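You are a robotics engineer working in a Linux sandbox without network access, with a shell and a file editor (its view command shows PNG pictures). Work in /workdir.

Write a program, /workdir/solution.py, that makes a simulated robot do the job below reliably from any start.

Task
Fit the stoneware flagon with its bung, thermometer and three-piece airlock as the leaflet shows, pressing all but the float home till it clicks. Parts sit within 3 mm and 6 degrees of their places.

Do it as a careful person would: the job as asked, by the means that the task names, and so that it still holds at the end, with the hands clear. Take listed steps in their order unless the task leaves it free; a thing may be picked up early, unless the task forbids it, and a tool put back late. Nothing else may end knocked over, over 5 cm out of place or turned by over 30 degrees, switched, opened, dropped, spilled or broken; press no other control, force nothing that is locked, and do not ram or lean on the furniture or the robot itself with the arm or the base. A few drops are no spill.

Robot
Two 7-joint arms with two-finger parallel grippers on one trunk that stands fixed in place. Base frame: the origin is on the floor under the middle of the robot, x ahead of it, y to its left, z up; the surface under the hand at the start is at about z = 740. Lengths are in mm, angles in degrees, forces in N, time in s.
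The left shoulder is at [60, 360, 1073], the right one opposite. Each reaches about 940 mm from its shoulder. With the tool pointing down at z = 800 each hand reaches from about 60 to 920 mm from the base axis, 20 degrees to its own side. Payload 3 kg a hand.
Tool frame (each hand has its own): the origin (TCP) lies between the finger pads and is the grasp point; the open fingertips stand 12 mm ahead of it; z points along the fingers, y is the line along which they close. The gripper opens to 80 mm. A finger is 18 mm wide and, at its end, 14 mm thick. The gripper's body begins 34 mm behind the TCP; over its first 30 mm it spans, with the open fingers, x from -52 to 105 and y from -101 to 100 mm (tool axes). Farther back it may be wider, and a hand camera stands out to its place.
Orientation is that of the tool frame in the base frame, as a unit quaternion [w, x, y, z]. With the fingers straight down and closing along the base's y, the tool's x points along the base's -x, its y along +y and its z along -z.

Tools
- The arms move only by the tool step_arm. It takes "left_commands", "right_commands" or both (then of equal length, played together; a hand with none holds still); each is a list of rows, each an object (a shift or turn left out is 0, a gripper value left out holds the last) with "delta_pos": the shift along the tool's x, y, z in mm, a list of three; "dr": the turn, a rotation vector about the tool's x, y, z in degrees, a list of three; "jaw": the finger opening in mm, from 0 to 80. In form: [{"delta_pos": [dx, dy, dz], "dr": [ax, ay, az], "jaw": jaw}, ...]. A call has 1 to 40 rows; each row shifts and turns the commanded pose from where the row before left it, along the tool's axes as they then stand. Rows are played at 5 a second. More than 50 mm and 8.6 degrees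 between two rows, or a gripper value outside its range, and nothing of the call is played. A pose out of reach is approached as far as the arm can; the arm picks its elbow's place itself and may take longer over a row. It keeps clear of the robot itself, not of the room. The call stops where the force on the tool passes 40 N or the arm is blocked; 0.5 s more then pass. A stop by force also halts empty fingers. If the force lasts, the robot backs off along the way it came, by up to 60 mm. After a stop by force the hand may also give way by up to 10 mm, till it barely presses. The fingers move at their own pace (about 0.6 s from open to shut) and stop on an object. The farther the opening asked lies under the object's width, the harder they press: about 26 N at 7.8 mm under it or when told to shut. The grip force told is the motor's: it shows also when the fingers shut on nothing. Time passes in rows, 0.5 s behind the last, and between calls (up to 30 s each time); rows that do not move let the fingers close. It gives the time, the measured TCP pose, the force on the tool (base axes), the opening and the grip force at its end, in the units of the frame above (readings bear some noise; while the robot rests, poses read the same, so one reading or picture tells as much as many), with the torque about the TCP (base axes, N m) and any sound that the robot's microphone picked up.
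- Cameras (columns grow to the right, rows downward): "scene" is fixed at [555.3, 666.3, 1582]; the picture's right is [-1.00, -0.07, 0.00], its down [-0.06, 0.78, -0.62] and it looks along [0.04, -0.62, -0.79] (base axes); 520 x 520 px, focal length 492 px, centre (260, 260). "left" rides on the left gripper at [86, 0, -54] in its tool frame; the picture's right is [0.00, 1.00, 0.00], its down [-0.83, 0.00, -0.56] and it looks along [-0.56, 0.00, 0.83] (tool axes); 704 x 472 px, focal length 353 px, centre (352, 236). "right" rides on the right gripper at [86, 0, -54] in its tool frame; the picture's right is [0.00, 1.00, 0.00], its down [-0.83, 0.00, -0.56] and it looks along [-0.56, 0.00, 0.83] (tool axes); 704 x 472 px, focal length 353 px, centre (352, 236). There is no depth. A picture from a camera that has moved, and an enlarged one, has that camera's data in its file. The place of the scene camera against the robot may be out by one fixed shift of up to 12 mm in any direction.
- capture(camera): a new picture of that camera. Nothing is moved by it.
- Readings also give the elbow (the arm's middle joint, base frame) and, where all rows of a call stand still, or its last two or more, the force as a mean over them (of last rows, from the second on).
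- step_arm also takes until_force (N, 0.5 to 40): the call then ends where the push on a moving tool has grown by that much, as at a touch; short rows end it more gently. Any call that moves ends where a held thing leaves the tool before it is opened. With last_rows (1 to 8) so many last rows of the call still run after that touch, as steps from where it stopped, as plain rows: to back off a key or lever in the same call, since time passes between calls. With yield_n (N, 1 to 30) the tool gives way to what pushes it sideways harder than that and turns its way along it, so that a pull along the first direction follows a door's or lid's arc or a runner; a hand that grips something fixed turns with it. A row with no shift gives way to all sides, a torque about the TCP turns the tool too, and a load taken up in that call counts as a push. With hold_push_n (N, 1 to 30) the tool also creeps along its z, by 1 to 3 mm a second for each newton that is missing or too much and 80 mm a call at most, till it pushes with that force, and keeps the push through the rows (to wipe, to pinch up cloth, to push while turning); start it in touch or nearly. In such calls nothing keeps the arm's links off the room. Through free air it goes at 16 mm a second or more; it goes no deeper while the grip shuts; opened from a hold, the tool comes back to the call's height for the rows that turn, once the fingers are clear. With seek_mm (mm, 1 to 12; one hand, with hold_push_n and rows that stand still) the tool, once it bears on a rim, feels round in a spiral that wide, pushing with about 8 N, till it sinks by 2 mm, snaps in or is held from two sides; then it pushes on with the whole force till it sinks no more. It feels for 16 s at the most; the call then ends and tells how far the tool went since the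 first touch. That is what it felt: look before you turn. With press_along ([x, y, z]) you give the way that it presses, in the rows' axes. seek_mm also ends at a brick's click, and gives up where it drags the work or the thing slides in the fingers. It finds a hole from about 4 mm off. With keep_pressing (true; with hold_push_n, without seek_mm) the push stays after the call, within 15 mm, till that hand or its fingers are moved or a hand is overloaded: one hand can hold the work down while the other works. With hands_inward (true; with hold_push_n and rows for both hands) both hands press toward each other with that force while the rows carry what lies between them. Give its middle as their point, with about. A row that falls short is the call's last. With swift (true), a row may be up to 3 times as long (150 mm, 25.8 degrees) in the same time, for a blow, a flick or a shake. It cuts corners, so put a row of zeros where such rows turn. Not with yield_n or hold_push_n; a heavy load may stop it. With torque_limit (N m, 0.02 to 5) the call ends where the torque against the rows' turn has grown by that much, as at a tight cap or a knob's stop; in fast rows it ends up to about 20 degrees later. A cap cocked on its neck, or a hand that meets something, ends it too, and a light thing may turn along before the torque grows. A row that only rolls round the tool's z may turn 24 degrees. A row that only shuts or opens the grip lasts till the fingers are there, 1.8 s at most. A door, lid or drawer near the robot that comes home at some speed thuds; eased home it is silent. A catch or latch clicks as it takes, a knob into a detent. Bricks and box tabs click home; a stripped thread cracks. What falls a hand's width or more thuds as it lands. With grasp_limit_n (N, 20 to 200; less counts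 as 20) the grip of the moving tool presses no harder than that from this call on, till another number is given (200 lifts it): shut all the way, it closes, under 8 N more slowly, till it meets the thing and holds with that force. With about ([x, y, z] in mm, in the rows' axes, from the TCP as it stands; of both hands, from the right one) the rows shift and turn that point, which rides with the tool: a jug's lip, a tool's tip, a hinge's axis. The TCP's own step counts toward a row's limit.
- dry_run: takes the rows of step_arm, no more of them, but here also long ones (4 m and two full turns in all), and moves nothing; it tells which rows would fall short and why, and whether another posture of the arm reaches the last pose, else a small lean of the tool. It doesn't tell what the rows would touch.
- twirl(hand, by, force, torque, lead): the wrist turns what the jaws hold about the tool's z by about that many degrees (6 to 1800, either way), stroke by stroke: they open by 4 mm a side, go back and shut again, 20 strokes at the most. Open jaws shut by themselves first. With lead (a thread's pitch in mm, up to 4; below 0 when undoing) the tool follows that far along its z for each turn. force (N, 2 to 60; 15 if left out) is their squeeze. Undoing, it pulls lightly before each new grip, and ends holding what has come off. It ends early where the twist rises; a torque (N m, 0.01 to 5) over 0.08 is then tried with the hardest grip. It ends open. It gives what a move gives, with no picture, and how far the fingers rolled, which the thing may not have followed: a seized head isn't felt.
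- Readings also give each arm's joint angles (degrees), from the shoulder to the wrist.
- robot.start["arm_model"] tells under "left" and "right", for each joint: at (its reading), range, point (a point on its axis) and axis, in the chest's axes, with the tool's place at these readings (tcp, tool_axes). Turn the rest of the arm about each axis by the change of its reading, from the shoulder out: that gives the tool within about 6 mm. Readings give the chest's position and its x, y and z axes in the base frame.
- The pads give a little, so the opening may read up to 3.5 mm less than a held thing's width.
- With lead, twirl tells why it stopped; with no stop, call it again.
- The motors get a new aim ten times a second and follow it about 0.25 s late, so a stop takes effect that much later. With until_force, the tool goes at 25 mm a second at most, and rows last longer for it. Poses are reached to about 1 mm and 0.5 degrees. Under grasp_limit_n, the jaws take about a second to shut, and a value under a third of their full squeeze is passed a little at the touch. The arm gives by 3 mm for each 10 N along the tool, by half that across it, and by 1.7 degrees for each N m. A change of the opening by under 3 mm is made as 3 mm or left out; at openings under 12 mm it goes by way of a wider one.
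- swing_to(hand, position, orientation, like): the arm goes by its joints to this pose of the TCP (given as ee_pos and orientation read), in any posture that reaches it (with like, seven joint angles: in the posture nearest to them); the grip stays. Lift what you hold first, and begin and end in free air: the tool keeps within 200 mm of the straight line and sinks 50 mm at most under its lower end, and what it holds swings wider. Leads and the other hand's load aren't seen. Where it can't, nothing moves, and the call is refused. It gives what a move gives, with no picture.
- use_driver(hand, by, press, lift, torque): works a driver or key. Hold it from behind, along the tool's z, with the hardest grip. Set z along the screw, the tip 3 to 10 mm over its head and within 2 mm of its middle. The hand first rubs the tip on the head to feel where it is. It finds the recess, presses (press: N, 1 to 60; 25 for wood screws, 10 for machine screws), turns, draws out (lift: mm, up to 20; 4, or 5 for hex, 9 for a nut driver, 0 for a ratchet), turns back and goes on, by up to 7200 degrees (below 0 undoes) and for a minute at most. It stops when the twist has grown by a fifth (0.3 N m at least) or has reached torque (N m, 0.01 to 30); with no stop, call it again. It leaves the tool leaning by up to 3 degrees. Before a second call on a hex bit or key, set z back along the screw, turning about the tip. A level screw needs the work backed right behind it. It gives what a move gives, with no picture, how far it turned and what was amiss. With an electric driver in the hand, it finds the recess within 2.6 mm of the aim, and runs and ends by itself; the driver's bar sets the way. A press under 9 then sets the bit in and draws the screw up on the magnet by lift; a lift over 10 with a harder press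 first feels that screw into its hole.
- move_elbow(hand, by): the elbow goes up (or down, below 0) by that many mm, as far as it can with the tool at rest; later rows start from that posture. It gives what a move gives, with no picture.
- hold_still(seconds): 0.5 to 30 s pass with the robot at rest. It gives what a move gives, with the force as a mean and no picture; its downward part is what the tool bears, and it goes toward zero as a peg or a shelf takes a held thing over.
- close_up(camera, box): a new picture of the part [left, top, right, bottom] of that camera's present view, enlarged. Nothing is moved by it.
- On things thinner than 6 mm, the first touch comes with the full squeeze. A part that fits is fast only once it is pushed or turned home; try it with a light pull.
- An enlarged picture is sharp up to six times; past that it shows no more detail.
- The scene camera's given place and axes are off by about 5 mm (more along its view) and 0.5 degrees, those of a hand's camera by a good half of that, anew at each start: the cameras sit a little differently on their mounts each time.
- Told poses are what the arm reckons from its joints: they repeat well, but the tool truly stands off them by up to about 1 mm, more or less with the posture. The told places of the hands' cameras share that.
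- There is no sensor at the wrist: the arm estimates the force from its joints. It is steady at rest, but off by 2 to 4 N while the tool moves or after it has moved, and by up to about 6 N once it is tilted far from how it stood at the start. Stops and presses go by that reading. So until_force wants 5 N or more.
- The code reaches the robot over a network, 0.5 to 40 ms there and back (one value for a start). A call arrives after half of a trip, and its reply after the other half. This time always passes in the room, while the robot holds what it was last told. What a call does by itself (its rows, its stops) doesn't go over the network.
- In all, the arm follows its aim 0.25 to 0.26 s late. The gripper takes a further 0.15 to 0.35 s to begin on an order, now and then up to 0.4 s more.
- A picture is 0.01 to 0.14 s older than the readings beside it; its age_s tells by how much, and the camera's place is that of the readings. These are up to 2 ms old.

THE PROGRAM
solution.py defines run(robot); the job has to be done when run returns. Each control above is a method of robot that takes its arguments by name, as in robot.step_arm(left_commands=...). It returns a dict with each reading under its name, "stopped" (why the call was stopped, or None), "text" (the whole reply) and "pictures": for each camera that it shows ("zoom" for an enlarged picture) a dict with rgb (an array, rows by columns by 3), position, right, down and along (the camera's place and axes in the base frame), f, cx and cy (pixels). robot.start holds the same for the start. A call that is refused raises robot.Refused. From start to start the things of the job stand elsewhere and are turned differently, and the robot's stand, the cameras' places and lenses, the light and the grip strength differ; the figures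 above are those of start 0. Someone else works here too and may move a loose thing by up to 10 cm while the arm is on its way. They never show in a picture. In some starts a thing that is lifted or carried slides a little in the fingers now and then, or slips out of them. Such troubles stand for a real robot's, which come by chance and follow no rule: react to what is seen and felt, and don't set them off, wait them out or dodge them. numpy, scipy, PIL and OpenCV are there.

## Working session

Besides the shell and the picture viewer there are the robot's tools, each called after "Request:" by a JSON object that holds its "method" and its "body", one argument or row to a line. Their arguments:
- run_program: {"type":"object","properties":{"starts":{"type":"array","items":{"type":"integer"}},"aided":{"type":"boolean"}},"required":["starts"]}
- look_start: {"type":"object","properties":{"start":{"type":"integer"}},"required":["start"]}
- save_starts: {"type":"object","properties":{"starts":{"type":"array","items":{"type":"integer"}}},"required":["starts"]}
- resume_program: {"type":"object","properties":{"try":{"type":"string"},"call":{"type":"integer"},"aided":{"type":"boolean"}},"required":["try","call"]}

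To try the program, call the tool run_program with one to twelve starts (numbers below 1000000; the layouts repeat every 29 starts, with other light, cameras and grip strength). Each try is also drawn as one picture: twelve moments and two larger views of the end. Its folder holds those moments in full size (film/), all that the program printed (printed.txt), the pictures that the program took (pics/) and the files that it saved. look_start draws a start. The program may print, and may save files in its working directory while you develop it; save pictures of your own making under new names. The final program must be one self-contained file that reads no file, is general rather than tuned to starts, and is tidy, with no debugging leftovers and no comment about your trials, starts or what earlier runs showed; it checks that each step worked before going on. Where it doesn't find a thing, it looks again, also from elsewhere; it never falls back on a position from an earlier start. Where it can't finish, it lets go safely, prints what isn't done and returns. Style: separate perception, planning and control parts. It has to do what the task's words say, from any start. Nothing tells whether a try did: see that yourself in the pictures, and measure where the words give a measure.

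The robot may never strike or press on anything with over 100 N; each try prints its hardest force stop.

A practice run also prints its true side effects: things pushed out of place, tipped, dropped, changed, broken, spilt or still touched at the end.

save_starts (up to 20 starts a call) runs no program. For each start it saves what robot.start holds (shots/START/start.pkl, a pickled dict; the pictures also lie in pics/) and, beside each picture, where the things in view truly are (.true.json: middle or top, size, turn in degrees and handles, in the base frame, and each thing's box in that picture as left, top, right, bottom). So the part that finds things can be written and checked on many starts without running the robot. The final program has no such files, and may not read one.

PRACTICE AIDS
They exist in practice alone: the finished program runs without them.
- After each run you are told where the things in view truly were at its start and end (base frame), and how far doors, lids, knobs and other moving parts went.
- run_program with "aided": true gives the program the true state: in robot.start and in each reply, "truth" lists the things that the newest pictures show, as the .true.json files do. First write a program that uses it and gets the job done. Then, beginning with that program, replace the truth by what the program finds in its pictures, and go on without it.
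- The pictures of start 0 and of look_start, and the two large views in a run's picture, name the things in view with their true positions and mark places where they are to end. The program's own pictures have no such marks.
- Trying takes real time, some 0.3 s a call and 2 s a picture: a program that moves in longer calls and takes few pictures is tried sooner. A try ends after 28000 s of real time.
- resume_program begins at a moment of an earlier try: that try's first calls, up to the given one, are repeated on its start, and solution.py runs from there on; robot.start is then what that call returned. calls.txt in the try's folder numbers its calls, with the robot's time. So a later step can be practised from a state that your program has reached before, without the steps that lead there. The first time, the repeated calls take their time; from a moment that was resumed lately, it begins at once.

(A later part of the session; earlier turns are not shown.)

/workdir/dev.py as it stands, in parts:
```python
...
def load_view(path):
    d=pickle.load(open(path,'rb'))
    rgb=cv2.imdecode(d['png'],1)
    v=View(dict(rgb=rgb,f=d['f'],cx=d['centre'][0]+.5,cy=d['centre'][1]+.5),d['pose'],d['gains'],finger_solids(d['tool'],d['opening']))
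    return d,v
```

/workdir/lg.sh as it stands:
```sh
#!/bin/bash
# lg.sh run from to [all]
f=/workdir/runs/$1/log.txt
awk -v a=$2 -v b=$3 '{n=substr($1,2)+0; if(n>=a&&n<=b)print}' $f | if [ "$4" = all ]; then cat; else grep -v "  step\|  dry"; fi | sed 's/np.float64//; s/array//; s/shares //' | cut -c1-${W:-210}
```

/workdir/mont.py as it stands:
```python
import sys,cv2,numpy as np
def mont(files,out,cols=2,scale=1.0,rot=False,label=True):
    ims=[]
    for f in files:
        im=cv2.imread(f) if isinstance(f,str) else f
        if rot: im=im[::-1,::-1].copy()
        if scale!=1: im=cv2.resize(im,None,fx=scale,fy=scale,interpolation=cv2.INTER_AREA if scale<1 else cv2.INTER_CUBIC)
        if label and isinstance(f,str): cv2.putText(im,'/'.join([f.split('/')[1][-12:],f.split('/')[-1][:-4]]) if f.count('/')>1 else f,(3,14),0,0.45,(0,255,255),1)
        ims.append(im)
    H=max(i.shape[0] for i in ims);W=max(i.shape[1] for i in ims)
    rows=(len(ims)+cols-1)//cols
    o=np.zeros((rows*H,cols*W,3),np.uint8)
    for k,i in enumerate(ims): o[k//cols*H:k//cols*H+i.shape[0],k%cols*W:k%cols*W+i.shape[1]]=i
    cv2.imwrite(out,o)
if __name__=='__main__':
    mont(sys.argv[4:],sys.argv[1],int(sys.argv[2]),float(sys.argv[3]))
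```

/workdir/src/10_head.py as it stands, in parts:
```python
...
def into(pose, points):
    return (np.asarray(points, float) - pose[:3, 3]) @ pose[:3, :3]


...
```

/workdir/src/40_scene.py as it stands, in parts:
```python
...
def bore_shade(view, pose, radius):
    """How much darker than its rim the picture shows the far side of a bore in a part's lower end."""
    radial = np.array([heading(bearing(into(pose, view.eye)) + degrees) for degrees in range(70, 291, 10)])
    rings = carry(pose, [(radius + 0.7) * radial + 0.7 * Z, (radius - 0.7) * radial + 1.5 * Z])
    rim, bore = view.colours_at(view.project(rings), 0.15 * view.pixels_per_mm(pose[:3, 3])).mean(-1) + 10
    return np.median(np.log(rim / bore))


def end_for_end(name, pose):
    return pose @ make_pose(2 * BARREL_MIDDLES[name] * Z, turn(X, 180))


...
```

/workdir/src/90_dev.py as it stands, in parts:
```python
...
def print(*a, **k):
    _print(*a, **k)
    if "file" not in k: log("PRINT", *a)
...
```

Request:
{"method": "run_program", "body": {
  "starts": [17,16,10,12,13,14,15,3],
  "aided": true
}}

```text
start 17: the program ran to its end; ended at 844 s after 574 calls; force stops 0; side effects: none; picture: runs/031_start17/film.png
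truly, at the start (base frame, mm): stoneware flagon middle [468.0, 31.0, 799.0], turned 32.0 degrees; airlock float middle [710.0, -64.0, 759.0], turned 129.0 degrees; two-hole bung middle [677.0, 128.0, 755.0], turned 133.0 degrees; thermometer middle [712.0, -334.0, 800.0], turned -63.0 degrees; airlock cup middle [505.0, -201.0, 756.0], turned -35.0 degrees; airlock cap middle [451.0, 194.0, 747.0], turned 138.0 degrees; oak block middle [695.0, -301.0, 758.0], turned -63.0 degrees
truly, at the end (base frame, mm): stoneware flagon middle [467.0, 31.0, 799.0], turned 32.0 degrees; airlock float middle [468.0, 18.0, 900.0], turned 145.0 degrees; two-hole bung middle [467.0, 31.0, 857.0], turned 91.0 degrees; thermometer middle [467.0, 48.0, 863.0], turned -176.0 degrees; airlock cup middle [468.0, 19.0, 883.0], turned -66.0 degrees; airlock cap middle [468.0, 19.0, 919.0], turned 180.0 degrees
thermometer: the thermometer has swung in the fingers
thermometer: there is no seat under the thermometer
thermometer: the thermometer slipped out of the fingers
float: the float has moved
float: the float has moved
float: the float has moved
float: the float has moved
float: the float has moved
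float: the float has moved
float: the float has moved
float: the float is not between the fingers
All parts are fitted.

start 16: the program ran to its end; ended at 960 s after 610 calls; force stops 0; side effects: none; picture: runs/031_start16/film.png
truly, at the start (base frame, mm): stoneware flagon middle [531.0, -69.0, 799.0], turned 174.0 degrees; airlock float middle [617.0, 64.0, 759.0], turned -173.0 degrees; two-hole bung middle [615.0, 135.0, 755.0], turned -57.0 degrees; thermometer middle [592.0, -396.0, 800.0], turned -104.0 degrees; airlock cup middle [689.0, 49.0, 756.0], turned 110.0 degrees; airlock cap middle [743.0, 172.0, 747.0], turned -45.0 degrees; oak block middle [600.0, -360.0, 758.0], turned -104.0 degrees
truly, at the end (base frame, mm): stoneware flagon middle [529.0, -69.0, 799.0], turned 175.0 degrees; airlock float middle [528.0, -59.0, 900.0], turned -172.0 degrees; two-hole bung middle [529.0, -69.0, 857.0], turned -85.0 degrees; thermometer middle [530.0, -86.0, 863.0], turned -100.0 degrees; airlock cup middle [528.0, -57.0, 883.0], turned 113.0 degrees; airlock cap middle [528.0, -57.0, 919.0], turned 32.0 degrees; oak block middle [600.0, -362.0, 758.0], turned -103.0 degrees
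cap: the cap slipped out of the fingers
cap: the fingers did not get round the cap
cap: the cap has swung in the fingers
cap: the cap has swung in the fingers
cap: the cap has swung in the fingers
cap: the cap has swung in the fingers
cap: the cap slipped out of the fingers
cap: the left hand did not arrive (stopped in row 12 (left hand): the held thing left the tool; the commanded pose is now the measured one)
cap: the cap slipped out of the fingers
All parts are fitted.

start 10: the program ran to its end; ended at 369 s after 290 calls; force stops 0; side effects: none; picture: runs/031_start10/film.png
truly, at the start (base frame, mm): stoneware flagon middle [695.0, -138.0, 799.0], turned 92.0 degrees; airlock float middle [804.0, -133.0, 759.0], turned -80.0 degrees; two-hole bung middle [655.0, -10.0, 755.0], turned 16.0 degrees; thermometer middle [863.0, -282.0, 800.0], turned -61.0 degrees; airlock cup middle [705.0, -407.0, 756.0], turned 84.0 degrees; airlock cap middle [667.0, 249.0, 747.0], turned 114.0 degrees; leaflet middle [979.0, 241.0, 873.0], turned -80.0 degrees
truly, at the end (base frame, mm): stoneware flagon middle [694.0, -136.0, 799.0], turned 91.0 degrees; airlock float middle [695.0, -149.0, 900.0], turned -117.0 degrees; two-hole bung middle [694.0, -136.0, 857.0], turned 90.0 degrees; thermometer middle [694.0, -119.0, 863.0], turned -56.0 degrees; airlock cup middle [694.0, -148.0, 883.0], turned -73.0 degrees; airlock cap middle [694.0, -148.0, 919.0], turned 113.0 degrees
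All parts are fitted.

start 12: the program ran to its end; ended at 368 s after 281 calls; force stops 0; side effects: none; picture: runs/031_start12/film.png
truly, at the start (base frame, mm): stoneware flagon middle [681.0, 75.0, 799.0], turned 100.0 degrees; airlock float middle [558.0, 148.0, 759.0], turned 31.0 degrees; two-hole bung middle [708.0, 282.0, 755.0], turned 69.0 degrees; thermometer middle [709.0, -239.0, 800.0], turned -54.0 degrees; airlock cup middle [820.0, -219.0, 756.0], turned -72.0 degrees; airlock cap middle [469.0, 91.0, 747.0], turned -161.0 degrees; oak block middle [686.0, -209.0, 758.0], turned -54.0 degrees; leaflet middle [913.0, 245.0, 873.0], turned -89.0 degrees
truly, at the end (base frame, mm): stoneware flagon middle [682.0, 74.0, 799.0], turned 100.0 degrees; airlock float middle [681.0, 61.0, 900.0], turned 15.0 degrees; two-hole bung middle [682.0, 74.0, 857.0], turned 85.0 degrees; thermometer middle [683.0, 91.0, 863.0], turned -54.0 degrees; airlock cup middle [681.0, 62.0, 883.0], turned -76.0 degrees; airlock cap middle [681.0, 62.0, 919.0], turned -160.0 degrees
float: the float is out of reach
All parts are fitted.

start 13: the program ran to its end; ended at 358 s after 285 calls; force stops 0; side effects: none; picture: runs/031_start13/film.png
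truly, at the start (base frame, mm): stoneware flagon middle [685.0, 62.0, 799.0], turned 58.0 degrees; airlock float middle [619.0, -79.0, 759.0], turned -99.0 degrees; two-hole bung middle [442.0, 68.0, 755.0], turned -71.0 degrees; thermometer middle [724.0, -287.0, 800.0], turned -80.0 degrees; airlock cup middle [553.0, -288.0, 756.0], turned 130.0 degrees; airlock cap middle [528.0, 229.0, 747.0], turned 84.0 degrees; oak block middle [717.0, -251.0, 758.0], turned -80.0 degrees
truly, at the end (base frame, mm): stoneware flagon middle [686.0, 62.0, 799.0], turned 58.0 degrees; airlock float middle [688.0, 49.0, 900.0], turned -98.0 degrees; two-hole bung middle [686.0, 62.0, 857.0], turned 94.0 degrees; thermometer middle [684.0, 79.0, 863.0], turned -86.0 degrees; airlock cup middle [687.0, 50.0, 883.0], turned -69.0 degrees; airlock cap middle [687.0, 50.0, 919.0], turned 88.0 degrees
All parts are fitted.

start 14: the program ran to its end; ended at 359 s after 286 calls; force stops 0; side effects: none; picture: runs/031_start14/film.png
truly, at the start (base frame, mm): stoneware flagon middle [730.0, 64.0, 799.0], turned -128.0 degrees; airlock float middle [707.0, 236.0, 759.0], turned -171.0 degrees; two-hole bung middle [575.0, 161.0, 755.0], turned -171.0 degrees; thermometer middle [753.0, -292.0, 800.0], turned -104.0 degrees; airlock cup middle [550.0, -207.0, 756.0], turned -8.0 degrees; airlock cap middle [783.0, 341.0, 747.0], turned 32.0 degrees; oak block middle [762.0, -256.0, 758.0], turned -104.0 degrees
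truly, at the end (base frame, mm): stoneware flagon middle [729.0, 64.0, 799.0], turned -128.0 degrees; airlock float middle [725.0, 51.0, 900.0], turned 144.0 degrees; two-hole bung middle [729.0, 64.0, 857.0], turned 71.0 degrees; thermometer middle [735.0, 80.0, 863.0], turned -106.0 degrees; airlock cup middle [725.0, 52.0, 883.0], turned -91.0 degrees; airlock cap middle [725.0, 52.0, 919.0], turned -28.0 degrees
bung: the bung is not between the fingers
All parts are fitted.

start 15: the program ran to its end; ended at 353 s after 274 calls; force stops 0; side effects: none; picture: runs/031_start15/film.png
truly, at the start (base frame, mm): stoneware flagon middle [739.0, 117.0, 799.0], turned -10.0 degrees; airlock float middle [570.0, 275.0, 759.0], turned -30.0 degrees; two-hole bung middle [487.0, 89.0, 755.0], turned -112.0 degrees; thermometer middle [722.0, -130.0, 800.0], turned -95.0 degrees; airlock cup middle [625.0, -145.0, 756.0], turned -145.0 degrees; airlock cap middle [516.0, 421.0, 747.0], turned 99.0 degrees; leaflet middle [835.0, 442.0, 873.0], turned -98.0 degrees; oak block middle [724.0, -93.0, 758.0], turned -95.0 degrees
truly, at the end (base frame, mm): stoneware flagon middle [739.0, 117.0, 799.0], turned -10.0 degrees; airlock float middle [737.0, 126.0, 900.0], turned -43.0 degrees; two-hole bung middle [739.0, 117.0, 857.0], turned -81.0 degrees; thermometer middle [742.0, 100.0, 863.0], turned -124.0 degrees; airlock cup middle [737.0, 128.0, 883.0], turned -85.0 degrees; airlock cap middle [737.0, 128.0, 919.0], turned 59.0 degrees
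All parts are fitted.

start 3: the program ran to its end; ended at 371 s after 289 calls; force stops 0; side effects: none; picture: runs/031_start3/film.png
truly, at the start (base frame, mm): stoneware flagon middle [498.0, 5.0, 799.0], turned -89.0 degrees; airlock float middle [787.0, 136.0, 759.0], turned 161.0 degrees; two-hole bung middle [691.0, 85.0, 755.0], turned 112.0 degrees; thermometer middle [671.0, -217.0, 800.0], turned -73.0 degrees; airlock cup middle [546.0, -260.0, 756.0], turned 20.0 degrees; airlock cap middle [566.0, 250.0, 747.0], turned 115.0 degrees; oak block middle [660.0, -182.0, 758.0], turned -73.0 degrees; leaflet middle [941.0, 123.0, 873.0], turned -87.0 degrees
truly, at the end (base frame, mm): stoneware flagon middle [497.0, 5.0, 799.0], turned -90.0 degrees; airlock float middle [509.0, 9.0, 900.0], turned 162.0 degrees; two-hole bung middle [497.0, 5.0, 857.0], turned -157.0 degrees; thermometer middle [482.0, -2.0, 863.0], turned -76.0 degrees; airlock cup middle [508.0, 9.0, 883.0], turned 45.0 degrees; airlock cap middle [508.0, 9.0, 919.0], turned 131.0 degrees
float: the float is not between the fingers
All parts are fitted.
```

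```bash
cd /workdir; python3 sm.py '031_start17' '031_start16' 031_start12 031_start14 031_start3
```

```text
031_start17 
  bung@32 fit:l y-15 t0 θ0 place:l y-60 t-0 θ0 +snap h4 seat0.96 
  therm@75 fit:r y45 t0 θ0 place:r y45 t2 θ2 SLID@106(-18,9,-22°) ERR-measure_hold-thermometer@106=12 «the thermometer has swung in the fingers» 
  therm@106 place:r y90 t-20 θ-20 place:r y90 t2 θ2 SLID@128(-14,9,-14°) ERR-measure_hold-thermometer@128=12 «there is no seat under the thermometer» 
  therm@129 set_down:r y-29 t55 θ-13 
  therm@143 pick_to_fit:NONE pick_to_move:NONE pick_to_fit:NONE pick_to_move:NONE sweep:r y-76 t40 θarray([65.9, 
  therm@161 h0 seat0.04 fit:r y14 t30 θ-61 place:r y0 t-62 θ-62 +thud «the thermometer slipped out of the fingers» 
  therm@193 h0 seat0.03 pick_to_fit:NONE pick_to_move:NONE pick_to_fit:NONE pick_to_move:NONE sweep:l y-135 t40 θarray([46.4, 
  therm@217 h0 seat0.1 pick_to_fit:NONE pick_to_move:NONE pick_to_fit:NONE pick_to_move:NONE sweep:r y99 t-35 θarray([  7.4 
  therm@244 fit:r y8 t30 θ-60 place:r y0 t-60 θ-60 place_held:NONE set_down:r y23 t25 θ-62 
  therm@285 fit:l y-157 t0 θ93 place:l y60 t90 θ90 place:l y60 t87 θ87 +snap h5 seat0.75 
  cup@342 fit:r y55 t45 θ-46 place:r y90 t-45 θ-45 +snap h4 seat0.71 
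  float@396 fit:r y75 t0 θ0 place:r y90 t1 θ1 s17 h3 seat0.89 ERR-find_at_seat-float@432=3 
  float@432 fit:l y-108 t0 θ-9 ERR-confirm-float@439=12 «the float has moved» 
  float@439 fit:l y-115 t45 θ30 ERR-confirm-float@447=30 «the float has moved» 
  float@447 fit:l y63 t-15 θ0 ERR-confirm-float@456=62 «the float has moved» 
  float@456 fit:r y58 t0 θ9 ERR-confirm-float@466=52 «the float has moved» 
  float@466 fit:l y-127 t-15 θ-41 GONE-float@474 h0 seat0.93 ERR-confirm-float@479=15 «the float has moved» 
  float@479 fit:r y45 t0 θ-3 ERR-confirm-float@489=27 «the float has moved» 
  float@489 fit:l y47 t15 θ36 no-float@497 h0 seat0.96 ERR-confirm-float@501=14 «the float has moved» 
  float@501 fit:l y-129 t-15 θ-3 ERR-confirm-float@512=8 no-float@516 «the float is not between the fingers» 
  float@516 h0 seat0.92 
  cap@524 fit:r y45 t0 θ0 place:r y75 t-0 θ0 +snap h4 seat0.96 «All parts are fitted.»
031_start16 
  bung@39 fit:l y-30 t0 θ0 place:l y-60 t-0 θ0 SLID@61(-0,3,-0°) +snap h4 seat0.93 
  therm@86 fit:r y30 t0 θ1 place:r y30 t1 θ1 +snap h4 seat0.75 
  cup@135 fit:l y-160 t30 θ-60 place:l y-90 t-61 θ-61 +snap h4 seat0.69 
  float@184 fit:l y-75 t0 θ0 place:l y-75 t2 θ2 s17 h3 seat0.73 
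  cap@220 fit:l y-60 t0 θ0 place:l y-75 t1 θ1 +thud «the cap slipped out of the fingers» 
  cap@238 pick_to_fit:NONE move:l y30 t-35 θ145 place_held:NONE set_down:l y31 t55 θ145 
  cap@271 fit:l y31 t30 θ-60 «the fingers did not get round the cap» 
  cap@288 fit:l y-149 t30 θ-60 place:l y-105 t-62 θ-62 SLID@324(0,-15,180°) «the cap has swung in the fingers» 
  cap@324 place_held:NONE set_down:l y-29 t22 θ112 
  cap@335 fit:r y-29 t30 θ-60 place:r y90 t-60 θ-60 SLID@369(1,-16,182°) «the cap has swung in the fingers» 
  cap@369 place_held:NONE set_down:r y112 t35 θ125 
  cap@380 fit:r y112 t30 θ-60 place:r y105 t-60 θ-60 SLID@416(1,-15,181°) «the cap has swung in the fingers» 
  cap@416 place_held:NONE set_down:r y108 t29 θ119 
  cap@427 fit:r y107 t30 θ-60 place:r y-60 t-60 θ-60 SLID@454(-1,-0,-4°) SLID@459(-0,0,-5°) SLID@464(0,-16,181°) «the cap has swung in the fingers» 
  cap@464 place_held:NONE set_down:r y52 t22 θ112 
  cap@475 fit:l y-128 t-15 θ75 place:l y75 t77 θ77 +thud «the cap slipped out of the fingers» 
  cap@497 pick_to_fit:NONE move:l y60 t55 θ-125 place_held:NONE set_down:l y-89 t-35 θ-125 
  cap@534 pick_to_fit:NONE move:l y-90 t-35 θ145 place_held:NONE set_down:l y28 t55 θ145 +thud «the left hand did not arrive (stopped in row 12 (left hand): the held thing left the tool; the commanded pose is now the measured one)» 
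  cap@554 place_held:NONE set_down:l y28 t55 θ145 «the cap slipped out of the fingers» 
  cap@556 fit:r y90 t0 θ0 place:r y90 t-0 θ0 +snap h4 seat0.95 «All parts are fitted.»
031_start12 ERR-search-float@21=286 
  bung@32 fit:l y-45 t0 θ0 place:l y-30 t-0 θ0 +snap h4 seat0.97 
  therm@80 fit:r y60 t-15 θ-14 place:r y60 t-15 θ-15 +snap h4 seat0.66 
  cup@126 fit:r y198 t0 θ90 place:r y-90 t90 θ90 +snap h4 seat0.74 
  float@183 pick_to_fit:NONE pick_to_move:NONE pick_to_fit:NONE pick_to_move:NONE sweep:NONE «the float is out of reach» 
  float@189 fit:l y-75 t0 θ0 place:l y-90 t1 θ1 s17 h3 seat0.93 
  cap@230 fit:r y75 t0 θ0 place:r y75 t0 θ0 +snap h4 seat0.97 «All parts are fitted.»
031_start14 ERR-search-cup@18=29 
  bung@36 fit:l y15 t0 θ0 no-bung@46 «the bung is not between the fingers» 
  bung@46 fit:l y0 t15 θ15 place:l y-120 t15 θ15 +snap h4 seat1.0 
  therm@97 fit:r y60 t-28 θ-26 place:r y60 t-26 θ-26 SLID@127(-3,0,-11°) hold0.45@127 +snap h4 seat0.62 
  cup@145 fit:r y82 t45 θ-45 place:r y75 t-45 θ-45 +snap h4 seat0.7 
  float@199 fit:l y-60 t0 θ0 place:l y-105 t1 θ1 s17 h3 seat0.95 
  cap@236 fit:l y-45 t0 θ0 place:l y-105 t0 θ0 +snap h4 seat0.96 «All parts are fitted.»
031_start3 ERR-search-float@36=6 
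  bung@36 fit:l y-90 t0 θ0 place:l y0 t-0 θ0 +snap h4 seat1.0 
  therm@83 fit:r y45 t0 θ1 place:r y45 t-0 θ0 +snap h4 seat0.76 
  cup@135 fit:l y-70 t-15 θ74 place:l y30 t75 θ75 +snap h4 seat0.71 
  float@187 fit:l y0 t-15 θ-15 no-float@203 «the float is not between the fingers» 
  float@203 fit:l y0 t0 θ0 place:l y0 t2 θ2 s17 h3 seat0.93 
  cap@245 fit:l y0 t15 θ15 place:l y15 t15 θ15 +snap h4 seat0.99 «All parts are fitted.»
```

View /workdir/runs/031_start17/film.png

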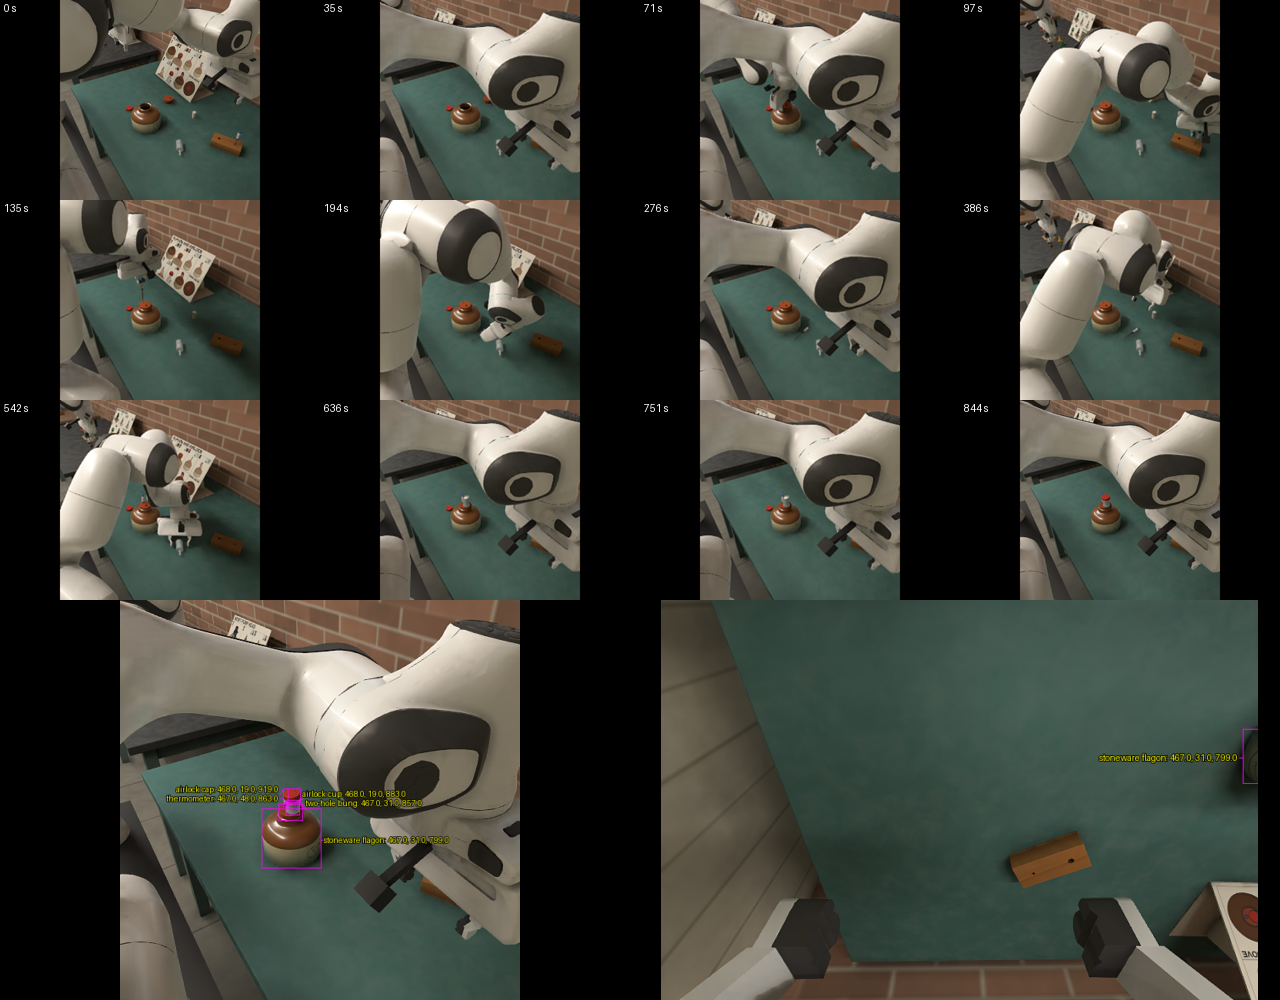

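```bash
cd /workdir; ./lg.sh 031_start17 88 130; ./lg.sh 031_start17 425 440; cd runs/031_start17; ls o0106* o0128* o0432* o0439* o0100* o0099* 2>/dev/null; cd ../..; python3 mont.py v/a.png 2 1 runs/031_start17/o0106_thermometer.jpg runs/031_start17/o0128_thermometer.jpg runs/031_start17/o0432_float.jpg runs/031_start17/o0439_float.jpg
```

```text
[90 t101] measure_hold thermometer True [0.41, 0.87, 0.88, 0.88, 0.63, 0.81, 0.88] n 123 [ 711.  -334.2  824.1] ERR [-0.  -0.2  0.1] tilt 2.4/2 pad [  2.1   2.5 110.5] tip [ -0.9   1.6 113.5] tilt 2.2 roll -0.9
[91 t101] PLAN place_held ('right',) ((0.0), 'right', ([471.4,  49.2, 919.5,  45. ,   2.2]), 'theta', 2, 'short', 0) 0.6s
[94 t110]   move_elbow r [ 33  16  13 105  -4  62   2]
[96 t110] confirm flagon True [1.0] n 246 [467.8  30.4 799. ] ERR [-0.2 -0.6  0. ] tilt 0.0/0 holes 90.0 true 90.0 ERR [-0.2 -0.6  0. ] tilt 0.0/0
[97 t110] measure_hold thermometer True [0.84, 0.83, 0.84, 0.63, 0.84, 0.52, 0.84] n 136 [495.8  75.4 962. ] ERR [-0.2  0.4  0. ] tilt 0.8/1 pad [  2.    2.1 110.6] tip [ -0.8   1.4 113.6] tilt 1.9 roll -0.7
[100 t113] confirm flagon True [0.92] n 239 [468.2  31.  799. ] ERR [0.2 0.  0. ] tilt 0.0/0 holes 90.0 true 90.0 ERR [0.2 0.  0. ] tilt 0.0/0
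[101 t113] measure_hold thermometer True [0.84, 0.67, 0.66, 0.65, 0.47, 0.85, 0.52] n 136 [467.6  47.1 948.6] ERR [-0.4  0.1  0.6] tilt 0.8/1 pad [  2.    2.1 111.2] tip [ -0.9   1.6 114.2] tilt 1.9 roll -0.8
[105 t122] SUNK 64.6
[106 t122] measure_hold thermometer True [0.52, 0.67, 0.68, 0.7, 0.74, 0.56, 0.54] n 47 [467.6  46.4 851.7] ERR [ -0.4  -0.6 -12.3] tilt 22.0/1 pad [-15.7 -13.9 120.2] tip [ 21.6   2.2 123. ] tilt -20.1 roll -1
[106 t122] PRINT thermometer: the thermometer has swung in the fingers
[106 t122] ATTEMPT thermometer
[107 t122] PLAN place_held ('right',) ((0.2), 'right', ([470.3,  26.1, 929. ,  90. , -20.1]), 'theta', -20, 'short', 0) 0.8s
[110 t128]   move_elbow r [ 28   1  14 129  24  39 -66]
[112 t128] confirm flagon True [0.95] n 238 [468.1  30.9 799. ] ERR [ 0.1 -0.1  0. ] tilt 0.0/0 holes 89.9 true 90.0 ERR [ 0.1 -0.1  0. ] tilt 0.0/0
[113 t128] measure_hold thermometer True [0.39, 0.89, 0.89, 0.87, 0.56, 0.59, 0.37] n 134 [467.6  49.  970.6] ERR [ 0.6 -0.   0.6] tilt 22.4/22 pad [  2.    2.7 110.2] tip [ -0.6   1.  113.2] tilt 2.0 roll -0.7
[114 t128] PLAN place_held ('right',) ((0.1), 'right', ([469.1,  51.3, 919.2,  90. ,   2. ]), 'theta', 2, 'short', 0) 0.7s
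[116 t131]   move_elbow r [ 35  14  14 108  -6  60 -38]
[118 t131] confirm flagon True [1.0] n 222 [467.8  30.8 799. ] ERR [-0.2 -0.2  0. ] tilt 0.0/0 holes 90.0 true 90.0 ERR [-0.2 -0.2  0. ] tilt 0.0/0
[119 t131] measure_hold thermometer True [0.85, 0.85, 0.85, 0.85, 0.51, 0.85, 0.53] n 136 [467.6  85.8 963.3] ERR [-0.4  0.8  0.3] tilt 0.9/1 pad [  1.6   1.8 110.7] tip [ -0.3   1.4 113.8] tilt 1.4 roll -0.7
[122 t134] confirm flagon True [0.68] n 241 [467.8  31.4 799. ] ERR [-0.2  0.4  0. ] tilt 0.0/0 holes 90.8 true 90.0 ERR [-0.1  0.4  0. ] tilt 0.0/0
[123 t134] measure_hold thermometer True [0.86, 0.69, 0.86, 0.7, 0.69, 0.68, 0.46] n 136 [469.2  48.5 948.4] ERR [0.2 0.5 0.4] tilt 0.5/1 pad [  1.3   1.6 111.2] tip [ -0.3   1.4 114.2] tilt 1.2 roll -0.8
[127 t143] SUNK 64.7
[128 t143] measure_hold thermometer True [0.56, 0.51, 0.28, 0.46, 0.54, 0.69, 0.57] n 49 [468.8  52.5 852.3] ERR [  0.8   4.5 -11.7] tilt 13.9/2 pad [-12.3 -10.7 120.5] tip [ 10.3   1.7 124.2] tilt -12.5 roll -
[128 t143] SUNK 74.5
[129 t144] forget flagon
[129 t144] PRINT thermometer: there is no seat under the thermometer
[129 t144] ATTEMPT thermometer
[130 t144] PLAN set_down_held ('right',) ((12.9), 'right', ([560. , -60. , 804.8, -29. ,  55. ]), 'theta', -13, 'short', 0.0) 0.3s
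[425 t624] SUNK 24.3
[426 t625] forget float
[430 t630]   move_elbow r [ 18   8  29 110  -5  64 -41]
[432 t632] find_at_seat float True [0.89] n 191 [468.6  20.8 900. ] ERR [0.6 2.8 0. ] tilt 9.4/0 off seat [1.1 1.7 0. ]
[432 t632] ATTEMPT float
[434 t636] PLAN pick_to_fit ('float', False) ((4.6), 'left', ([ 467.7,   18. ,  920.1, -108.1,    0. ]), 'theta', -9, 'short', 0) 1.8s
[436 t643]   move_elbow l [ 33  -1   6 125   0  56 -68]
[439 t645] confirm float True [0.65, 0.64] n 50 [466.4  14.7 887.6] ERR [ -1.6  -3.3 -12.4] tilt 168.0/0 
[439 t645] PRINT float: the float has moved
[439 t645] ATTEMPT float
o0100_flagon.jpg
o0106_thermometer.jpg
o0128_thermometer.jpg
o0432_float.jpg
o0439_float.jpg
```

View /workdir/v/a.png

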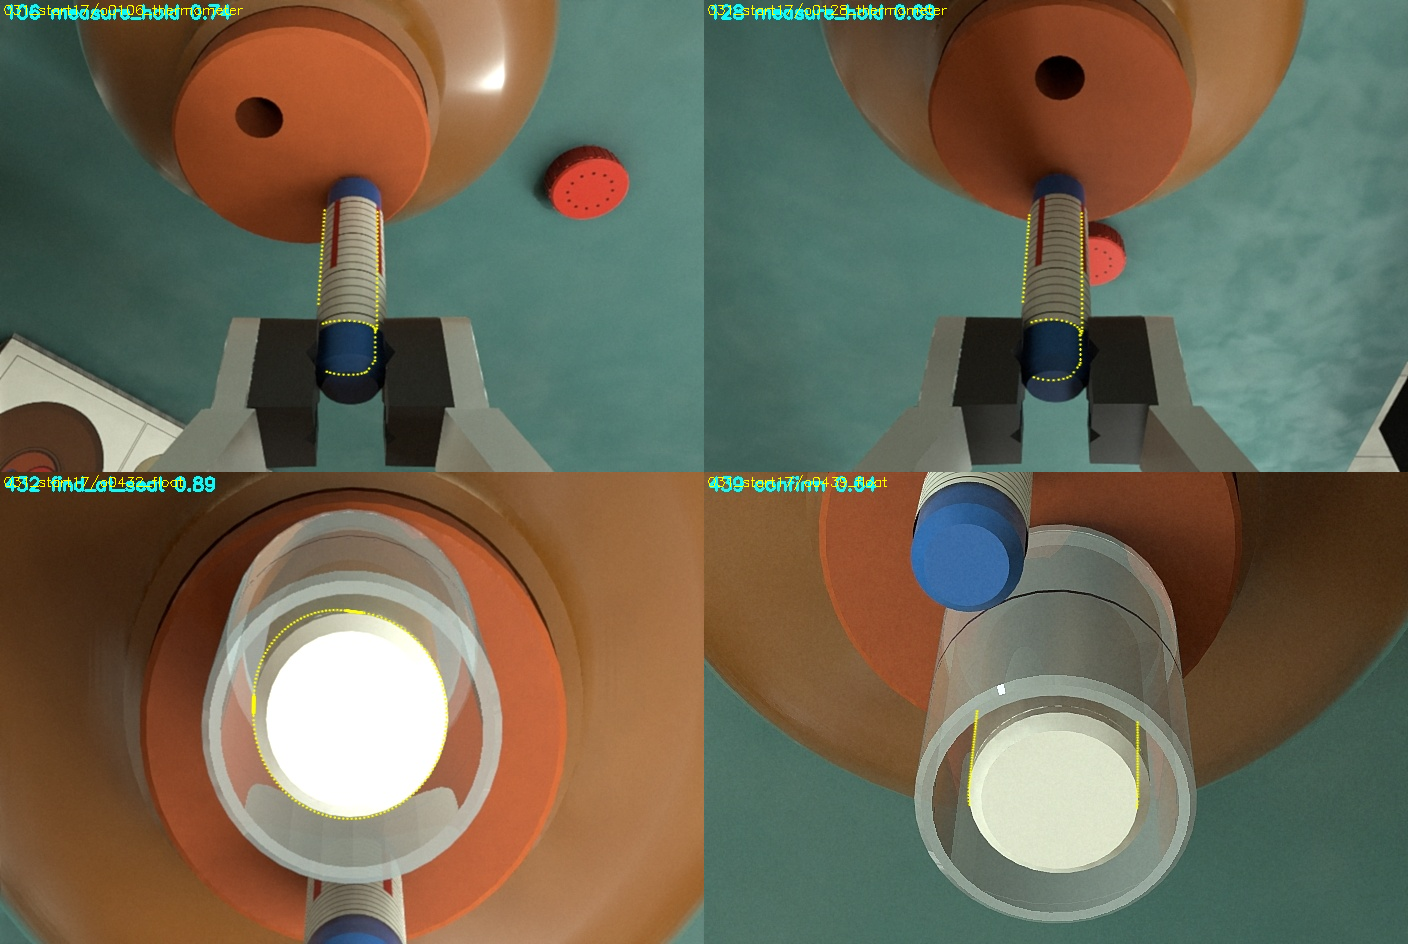

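```bash
cd /workdir; W=250 ./lg.sh 031_start16 225 336 | grep -v "move_elbow\|flagon"; R=runs/031_start16; ls $R/o02[4-9]*cap* $R/o03[0-3]*cap*
```

```text
[229 t282] confirm cap True [0.89, 0.9] n 514 [742.8 171.3 746.5] ERR [-0.2 -0.7 -0.5] tilt 0.1/0 
[231 t288] confirm cap True [0.85, 0.67] n 514 [742.6 172.2 746.4] ERR [-0.4  0.2 -0.6] tilt 0.1/0 
[235 t292] measure_hold cap True [0.94, 0.95, 0.95, 0.95, 0.94, 0.6, 0.78, 0.96] n 475 [742.9 170.9 776.2] ERR [-0.1 -0.1 -0.8] tilt 0.5/0 pad [-0.3 -0.6 11.2] tip [-0.6 -0.4 14.2] tilt 0.7 roll -0.2
[236 t292] PLAN place_held ('left',) ((4.5), 'left', ([529.6, -57. , 926.7, -75. ,   0.7]), 'theta', 1, 'short', 0.0) 1.0s
[238 t297] PRINT cap: the cap slipped out of the fingers
[238 t297] ATTEMPT cap
[242 t300] search cap True [0.77, 0.32, 0.36, 0.87, 0.88, 0.36] n 214 [684.5 111.3 746.5]  
[244 t306] PLAN pick_to_fit ('cap', False) None 0.4s
[245 t306] PLAN pick_to_move ('cap', False) ((4.2), 'left', ([683. , 110.5, 758.8,  30. , -35. ]), 'theta', 145, 'short', 0) 2.3s
[251 t318] confirm cap True [0.99, 0.38] n 213 [682.8 112.7 746.5]  
[255 t329] confirm cap True [0.86] n 213 [681.8 112.1 746.3]  
[258 t333] PLAN place_held ('left',) None 0.0s
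[259 t333] PLAN set_down_held ('left',) ((6.4), 'left', ([500. , 120. , 761.7,  31.4,  54.6]), 'theta', 145, 'short', 0.0) 0.4s
[271 t360] search cap True [0.88, 0.21, 0.12, 0.1, 0.21] n 211 [487.9 119.2 759.5] ERR [0.9 0.2 0.5] tilt 89.9/90 
[271 t360] ATTEMPT cap
[278 t372] PLAN pick_to_fit ('cap', False) ((3.4), 'left', ([495.5, 123.7, 762.2,  30.9,  30. ]), 'theta', -60, 'short', 0) 1.2s
[284 t382] confirm cap True [0.81] n 211 [488.4 119.1 760.1] ERR [1.4 0.1 1.1] tilt 90.2/90 
[288 t392] confirm cap True [0.82, 0.96] n 513 [487.5 119.  758.1] ERR [ 0.5  0.  -0.9] tilt 90.2/90 
[288 t392] PRINT cap: the fingers did not get round the cap
[288 t392] ATTEMPT cap
[293 t400] PLAN pick_to_fit ('cap', False) ((5.0), 'left', ([ 479.9,  114.6,  760.7, -149.4,   30. ]), 'theta', -60, 'short', 0) 1.1s
[299 t414] confirm cap True [0.84] n 212 [486.3 119.5 758.1] ERR [-0.7  0.5 -0.9] tilt 89.7/90 
[303 t425] confirm cap True [0.97, 0.31] n 215 [486.9 119.3 758.2] ERR [-0.1  0.3 -0.8] tilt 90.1/90 
[307 t428] measure_hold cap True [0.98, 0.97, 0.97, 0.26, 0.98, 0.26, 0.27, 0.37] n 207 [486.9 119.3 788.2] ERR [-0.1  0.3 -0.8] tilt 91.9/92 pad [-0.3  0.4 13.4] tip [11.6 -0.3  9.7] tilt -61.8 roll 0.2
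[308 t428] PLAN place_held ('left',) ((6.0), 'left', ([ 530.4,  -54.6,  927.3, -105. ,  -61.8]), 'theta', -62, 'short', 0.0) 1.0s
[314 t436] measure_hold cap True [0.96, 0.96, 0.24, 0.95, 0.24, 0.23, 0.95, 0.36] n 198 [ 537.6  -26.2 1063.7] ERR [-0.4 -1.2 -0.3] tilt 40.3/40 pad [-1.1  0.5 13.3] tip [11.6 -0.1  9.6] tilt -65.3 roll -0.0
[319 t443] measure_hold cap True [0.95, 0.95, 0.3, 0.95, 0.29, 0.95, 0.28, 0.38] n 203 [529.1 -57.5 948. ] ERR [-0.9 -0.5  0. ] tilt 2.7/3 pad [-1.6  0.9 13.1] tip [11.5 -0.3  9.6] tilt -68.0 roll -0.0
[323 t447] SUNK 7.8
[324 t447] measure_hold cap True [0.94, 0.95, 0.95, 0.94, 0.95, 0.4, 0.93, 0.94] n 133 [529.3 -57.3 919.1] ERR [-0.7 -0.3 -0.9] tilt 179.4/0 pad [-1.6 -0.6 -1.5] tip [ 0.8 -0.3  5.1] tilt 112.5 roll -0.1
[324 t447] PRINT cap: the cap has swung in the fingers
[324 t447] ATTEMPT cap
[324 t447] PLAN place_held ('left',) None 0.0s
[325 t447] PLAN set_down_held ('left',) ((4.7), 'left', ([500. , 120. , 764.7, -28.6,  22.5]), 'theta', 112, 'short', 0.0) 1.1s
[335 t472] search cap True [0.81, 0.84, 0.26, 0.12, 0.11, 0.23] n 213 [495.4 128.7 759.1] ERR [ 0.4 -0.3  0.1] tilt 89.8/90 
[335 t472] ATTEMPT cap
runs/031_start16/o0242_cap.jpg
runs/031_start16/o0251_cap.jpg
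runs/031_start16/o0255_cap.jpg
runs/031_start16/o0271_cap.jpg
runs/031_start16/o0284_cap.jpg
runs/031_start16/o0288_cap.jpg
runs/031_start16/o0299_cap.jpg
runs/031_start16/o0303_cap.jpg
runs/031_start16/o0307_cap.jpg
runs/031_start16/o0314_cap.jpg
runs/031_start16/o0319_cap.jpg
runs/031_start16/o0324_cap.jpg
runs/031_start16/o0335_cap.jpg
```

```bash
cd /workdir; R=runs/031_start16; python3 mont.py v/a.png 3 0.7 $R/o0284_cap.jpg $R/o0288_cap.jpg $R/o0319_cap.jpg $R/o0324_cap.jpg $R/o0369_cap.jpg $R/o0464_cap.jpg; python3 - <<'EOF'
from dev import *
for n in (324,369,416,464,284):
    d,v=load_view(f'runs/031_start16/v{n:04d}.pkl'); P=d['fit']
    if n!=284: P=end_for_end('cap',P)
    eye=into(P,v.eye); print(n,eye,eye[2]/np.linalg.norm(eye),bore_shade(v,P,15.9),bore_shade(v,end_for_end('cap',P),15.9))
EOF
```

```text
324 [-90.72  15.11 -42.97] -0.4232929984275008 -0.0042017633 0.0023969274
369 [-90.9   -9.76 -23.58] -0.24976829897222583 -0.0057405774 -0.0005690286
416 [-82.8  -31.87 -34.16] -0.3593427910457722 -1.1086525e-05 -0.0078901565
464 [-75.18 -37.95 -44.11] -0.46398684213759095 -0.012673961 -0.004899085
284 [-213.16    1.98   26.5 ] 0.12338154667860937 -0.019902764 0.047399055
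```

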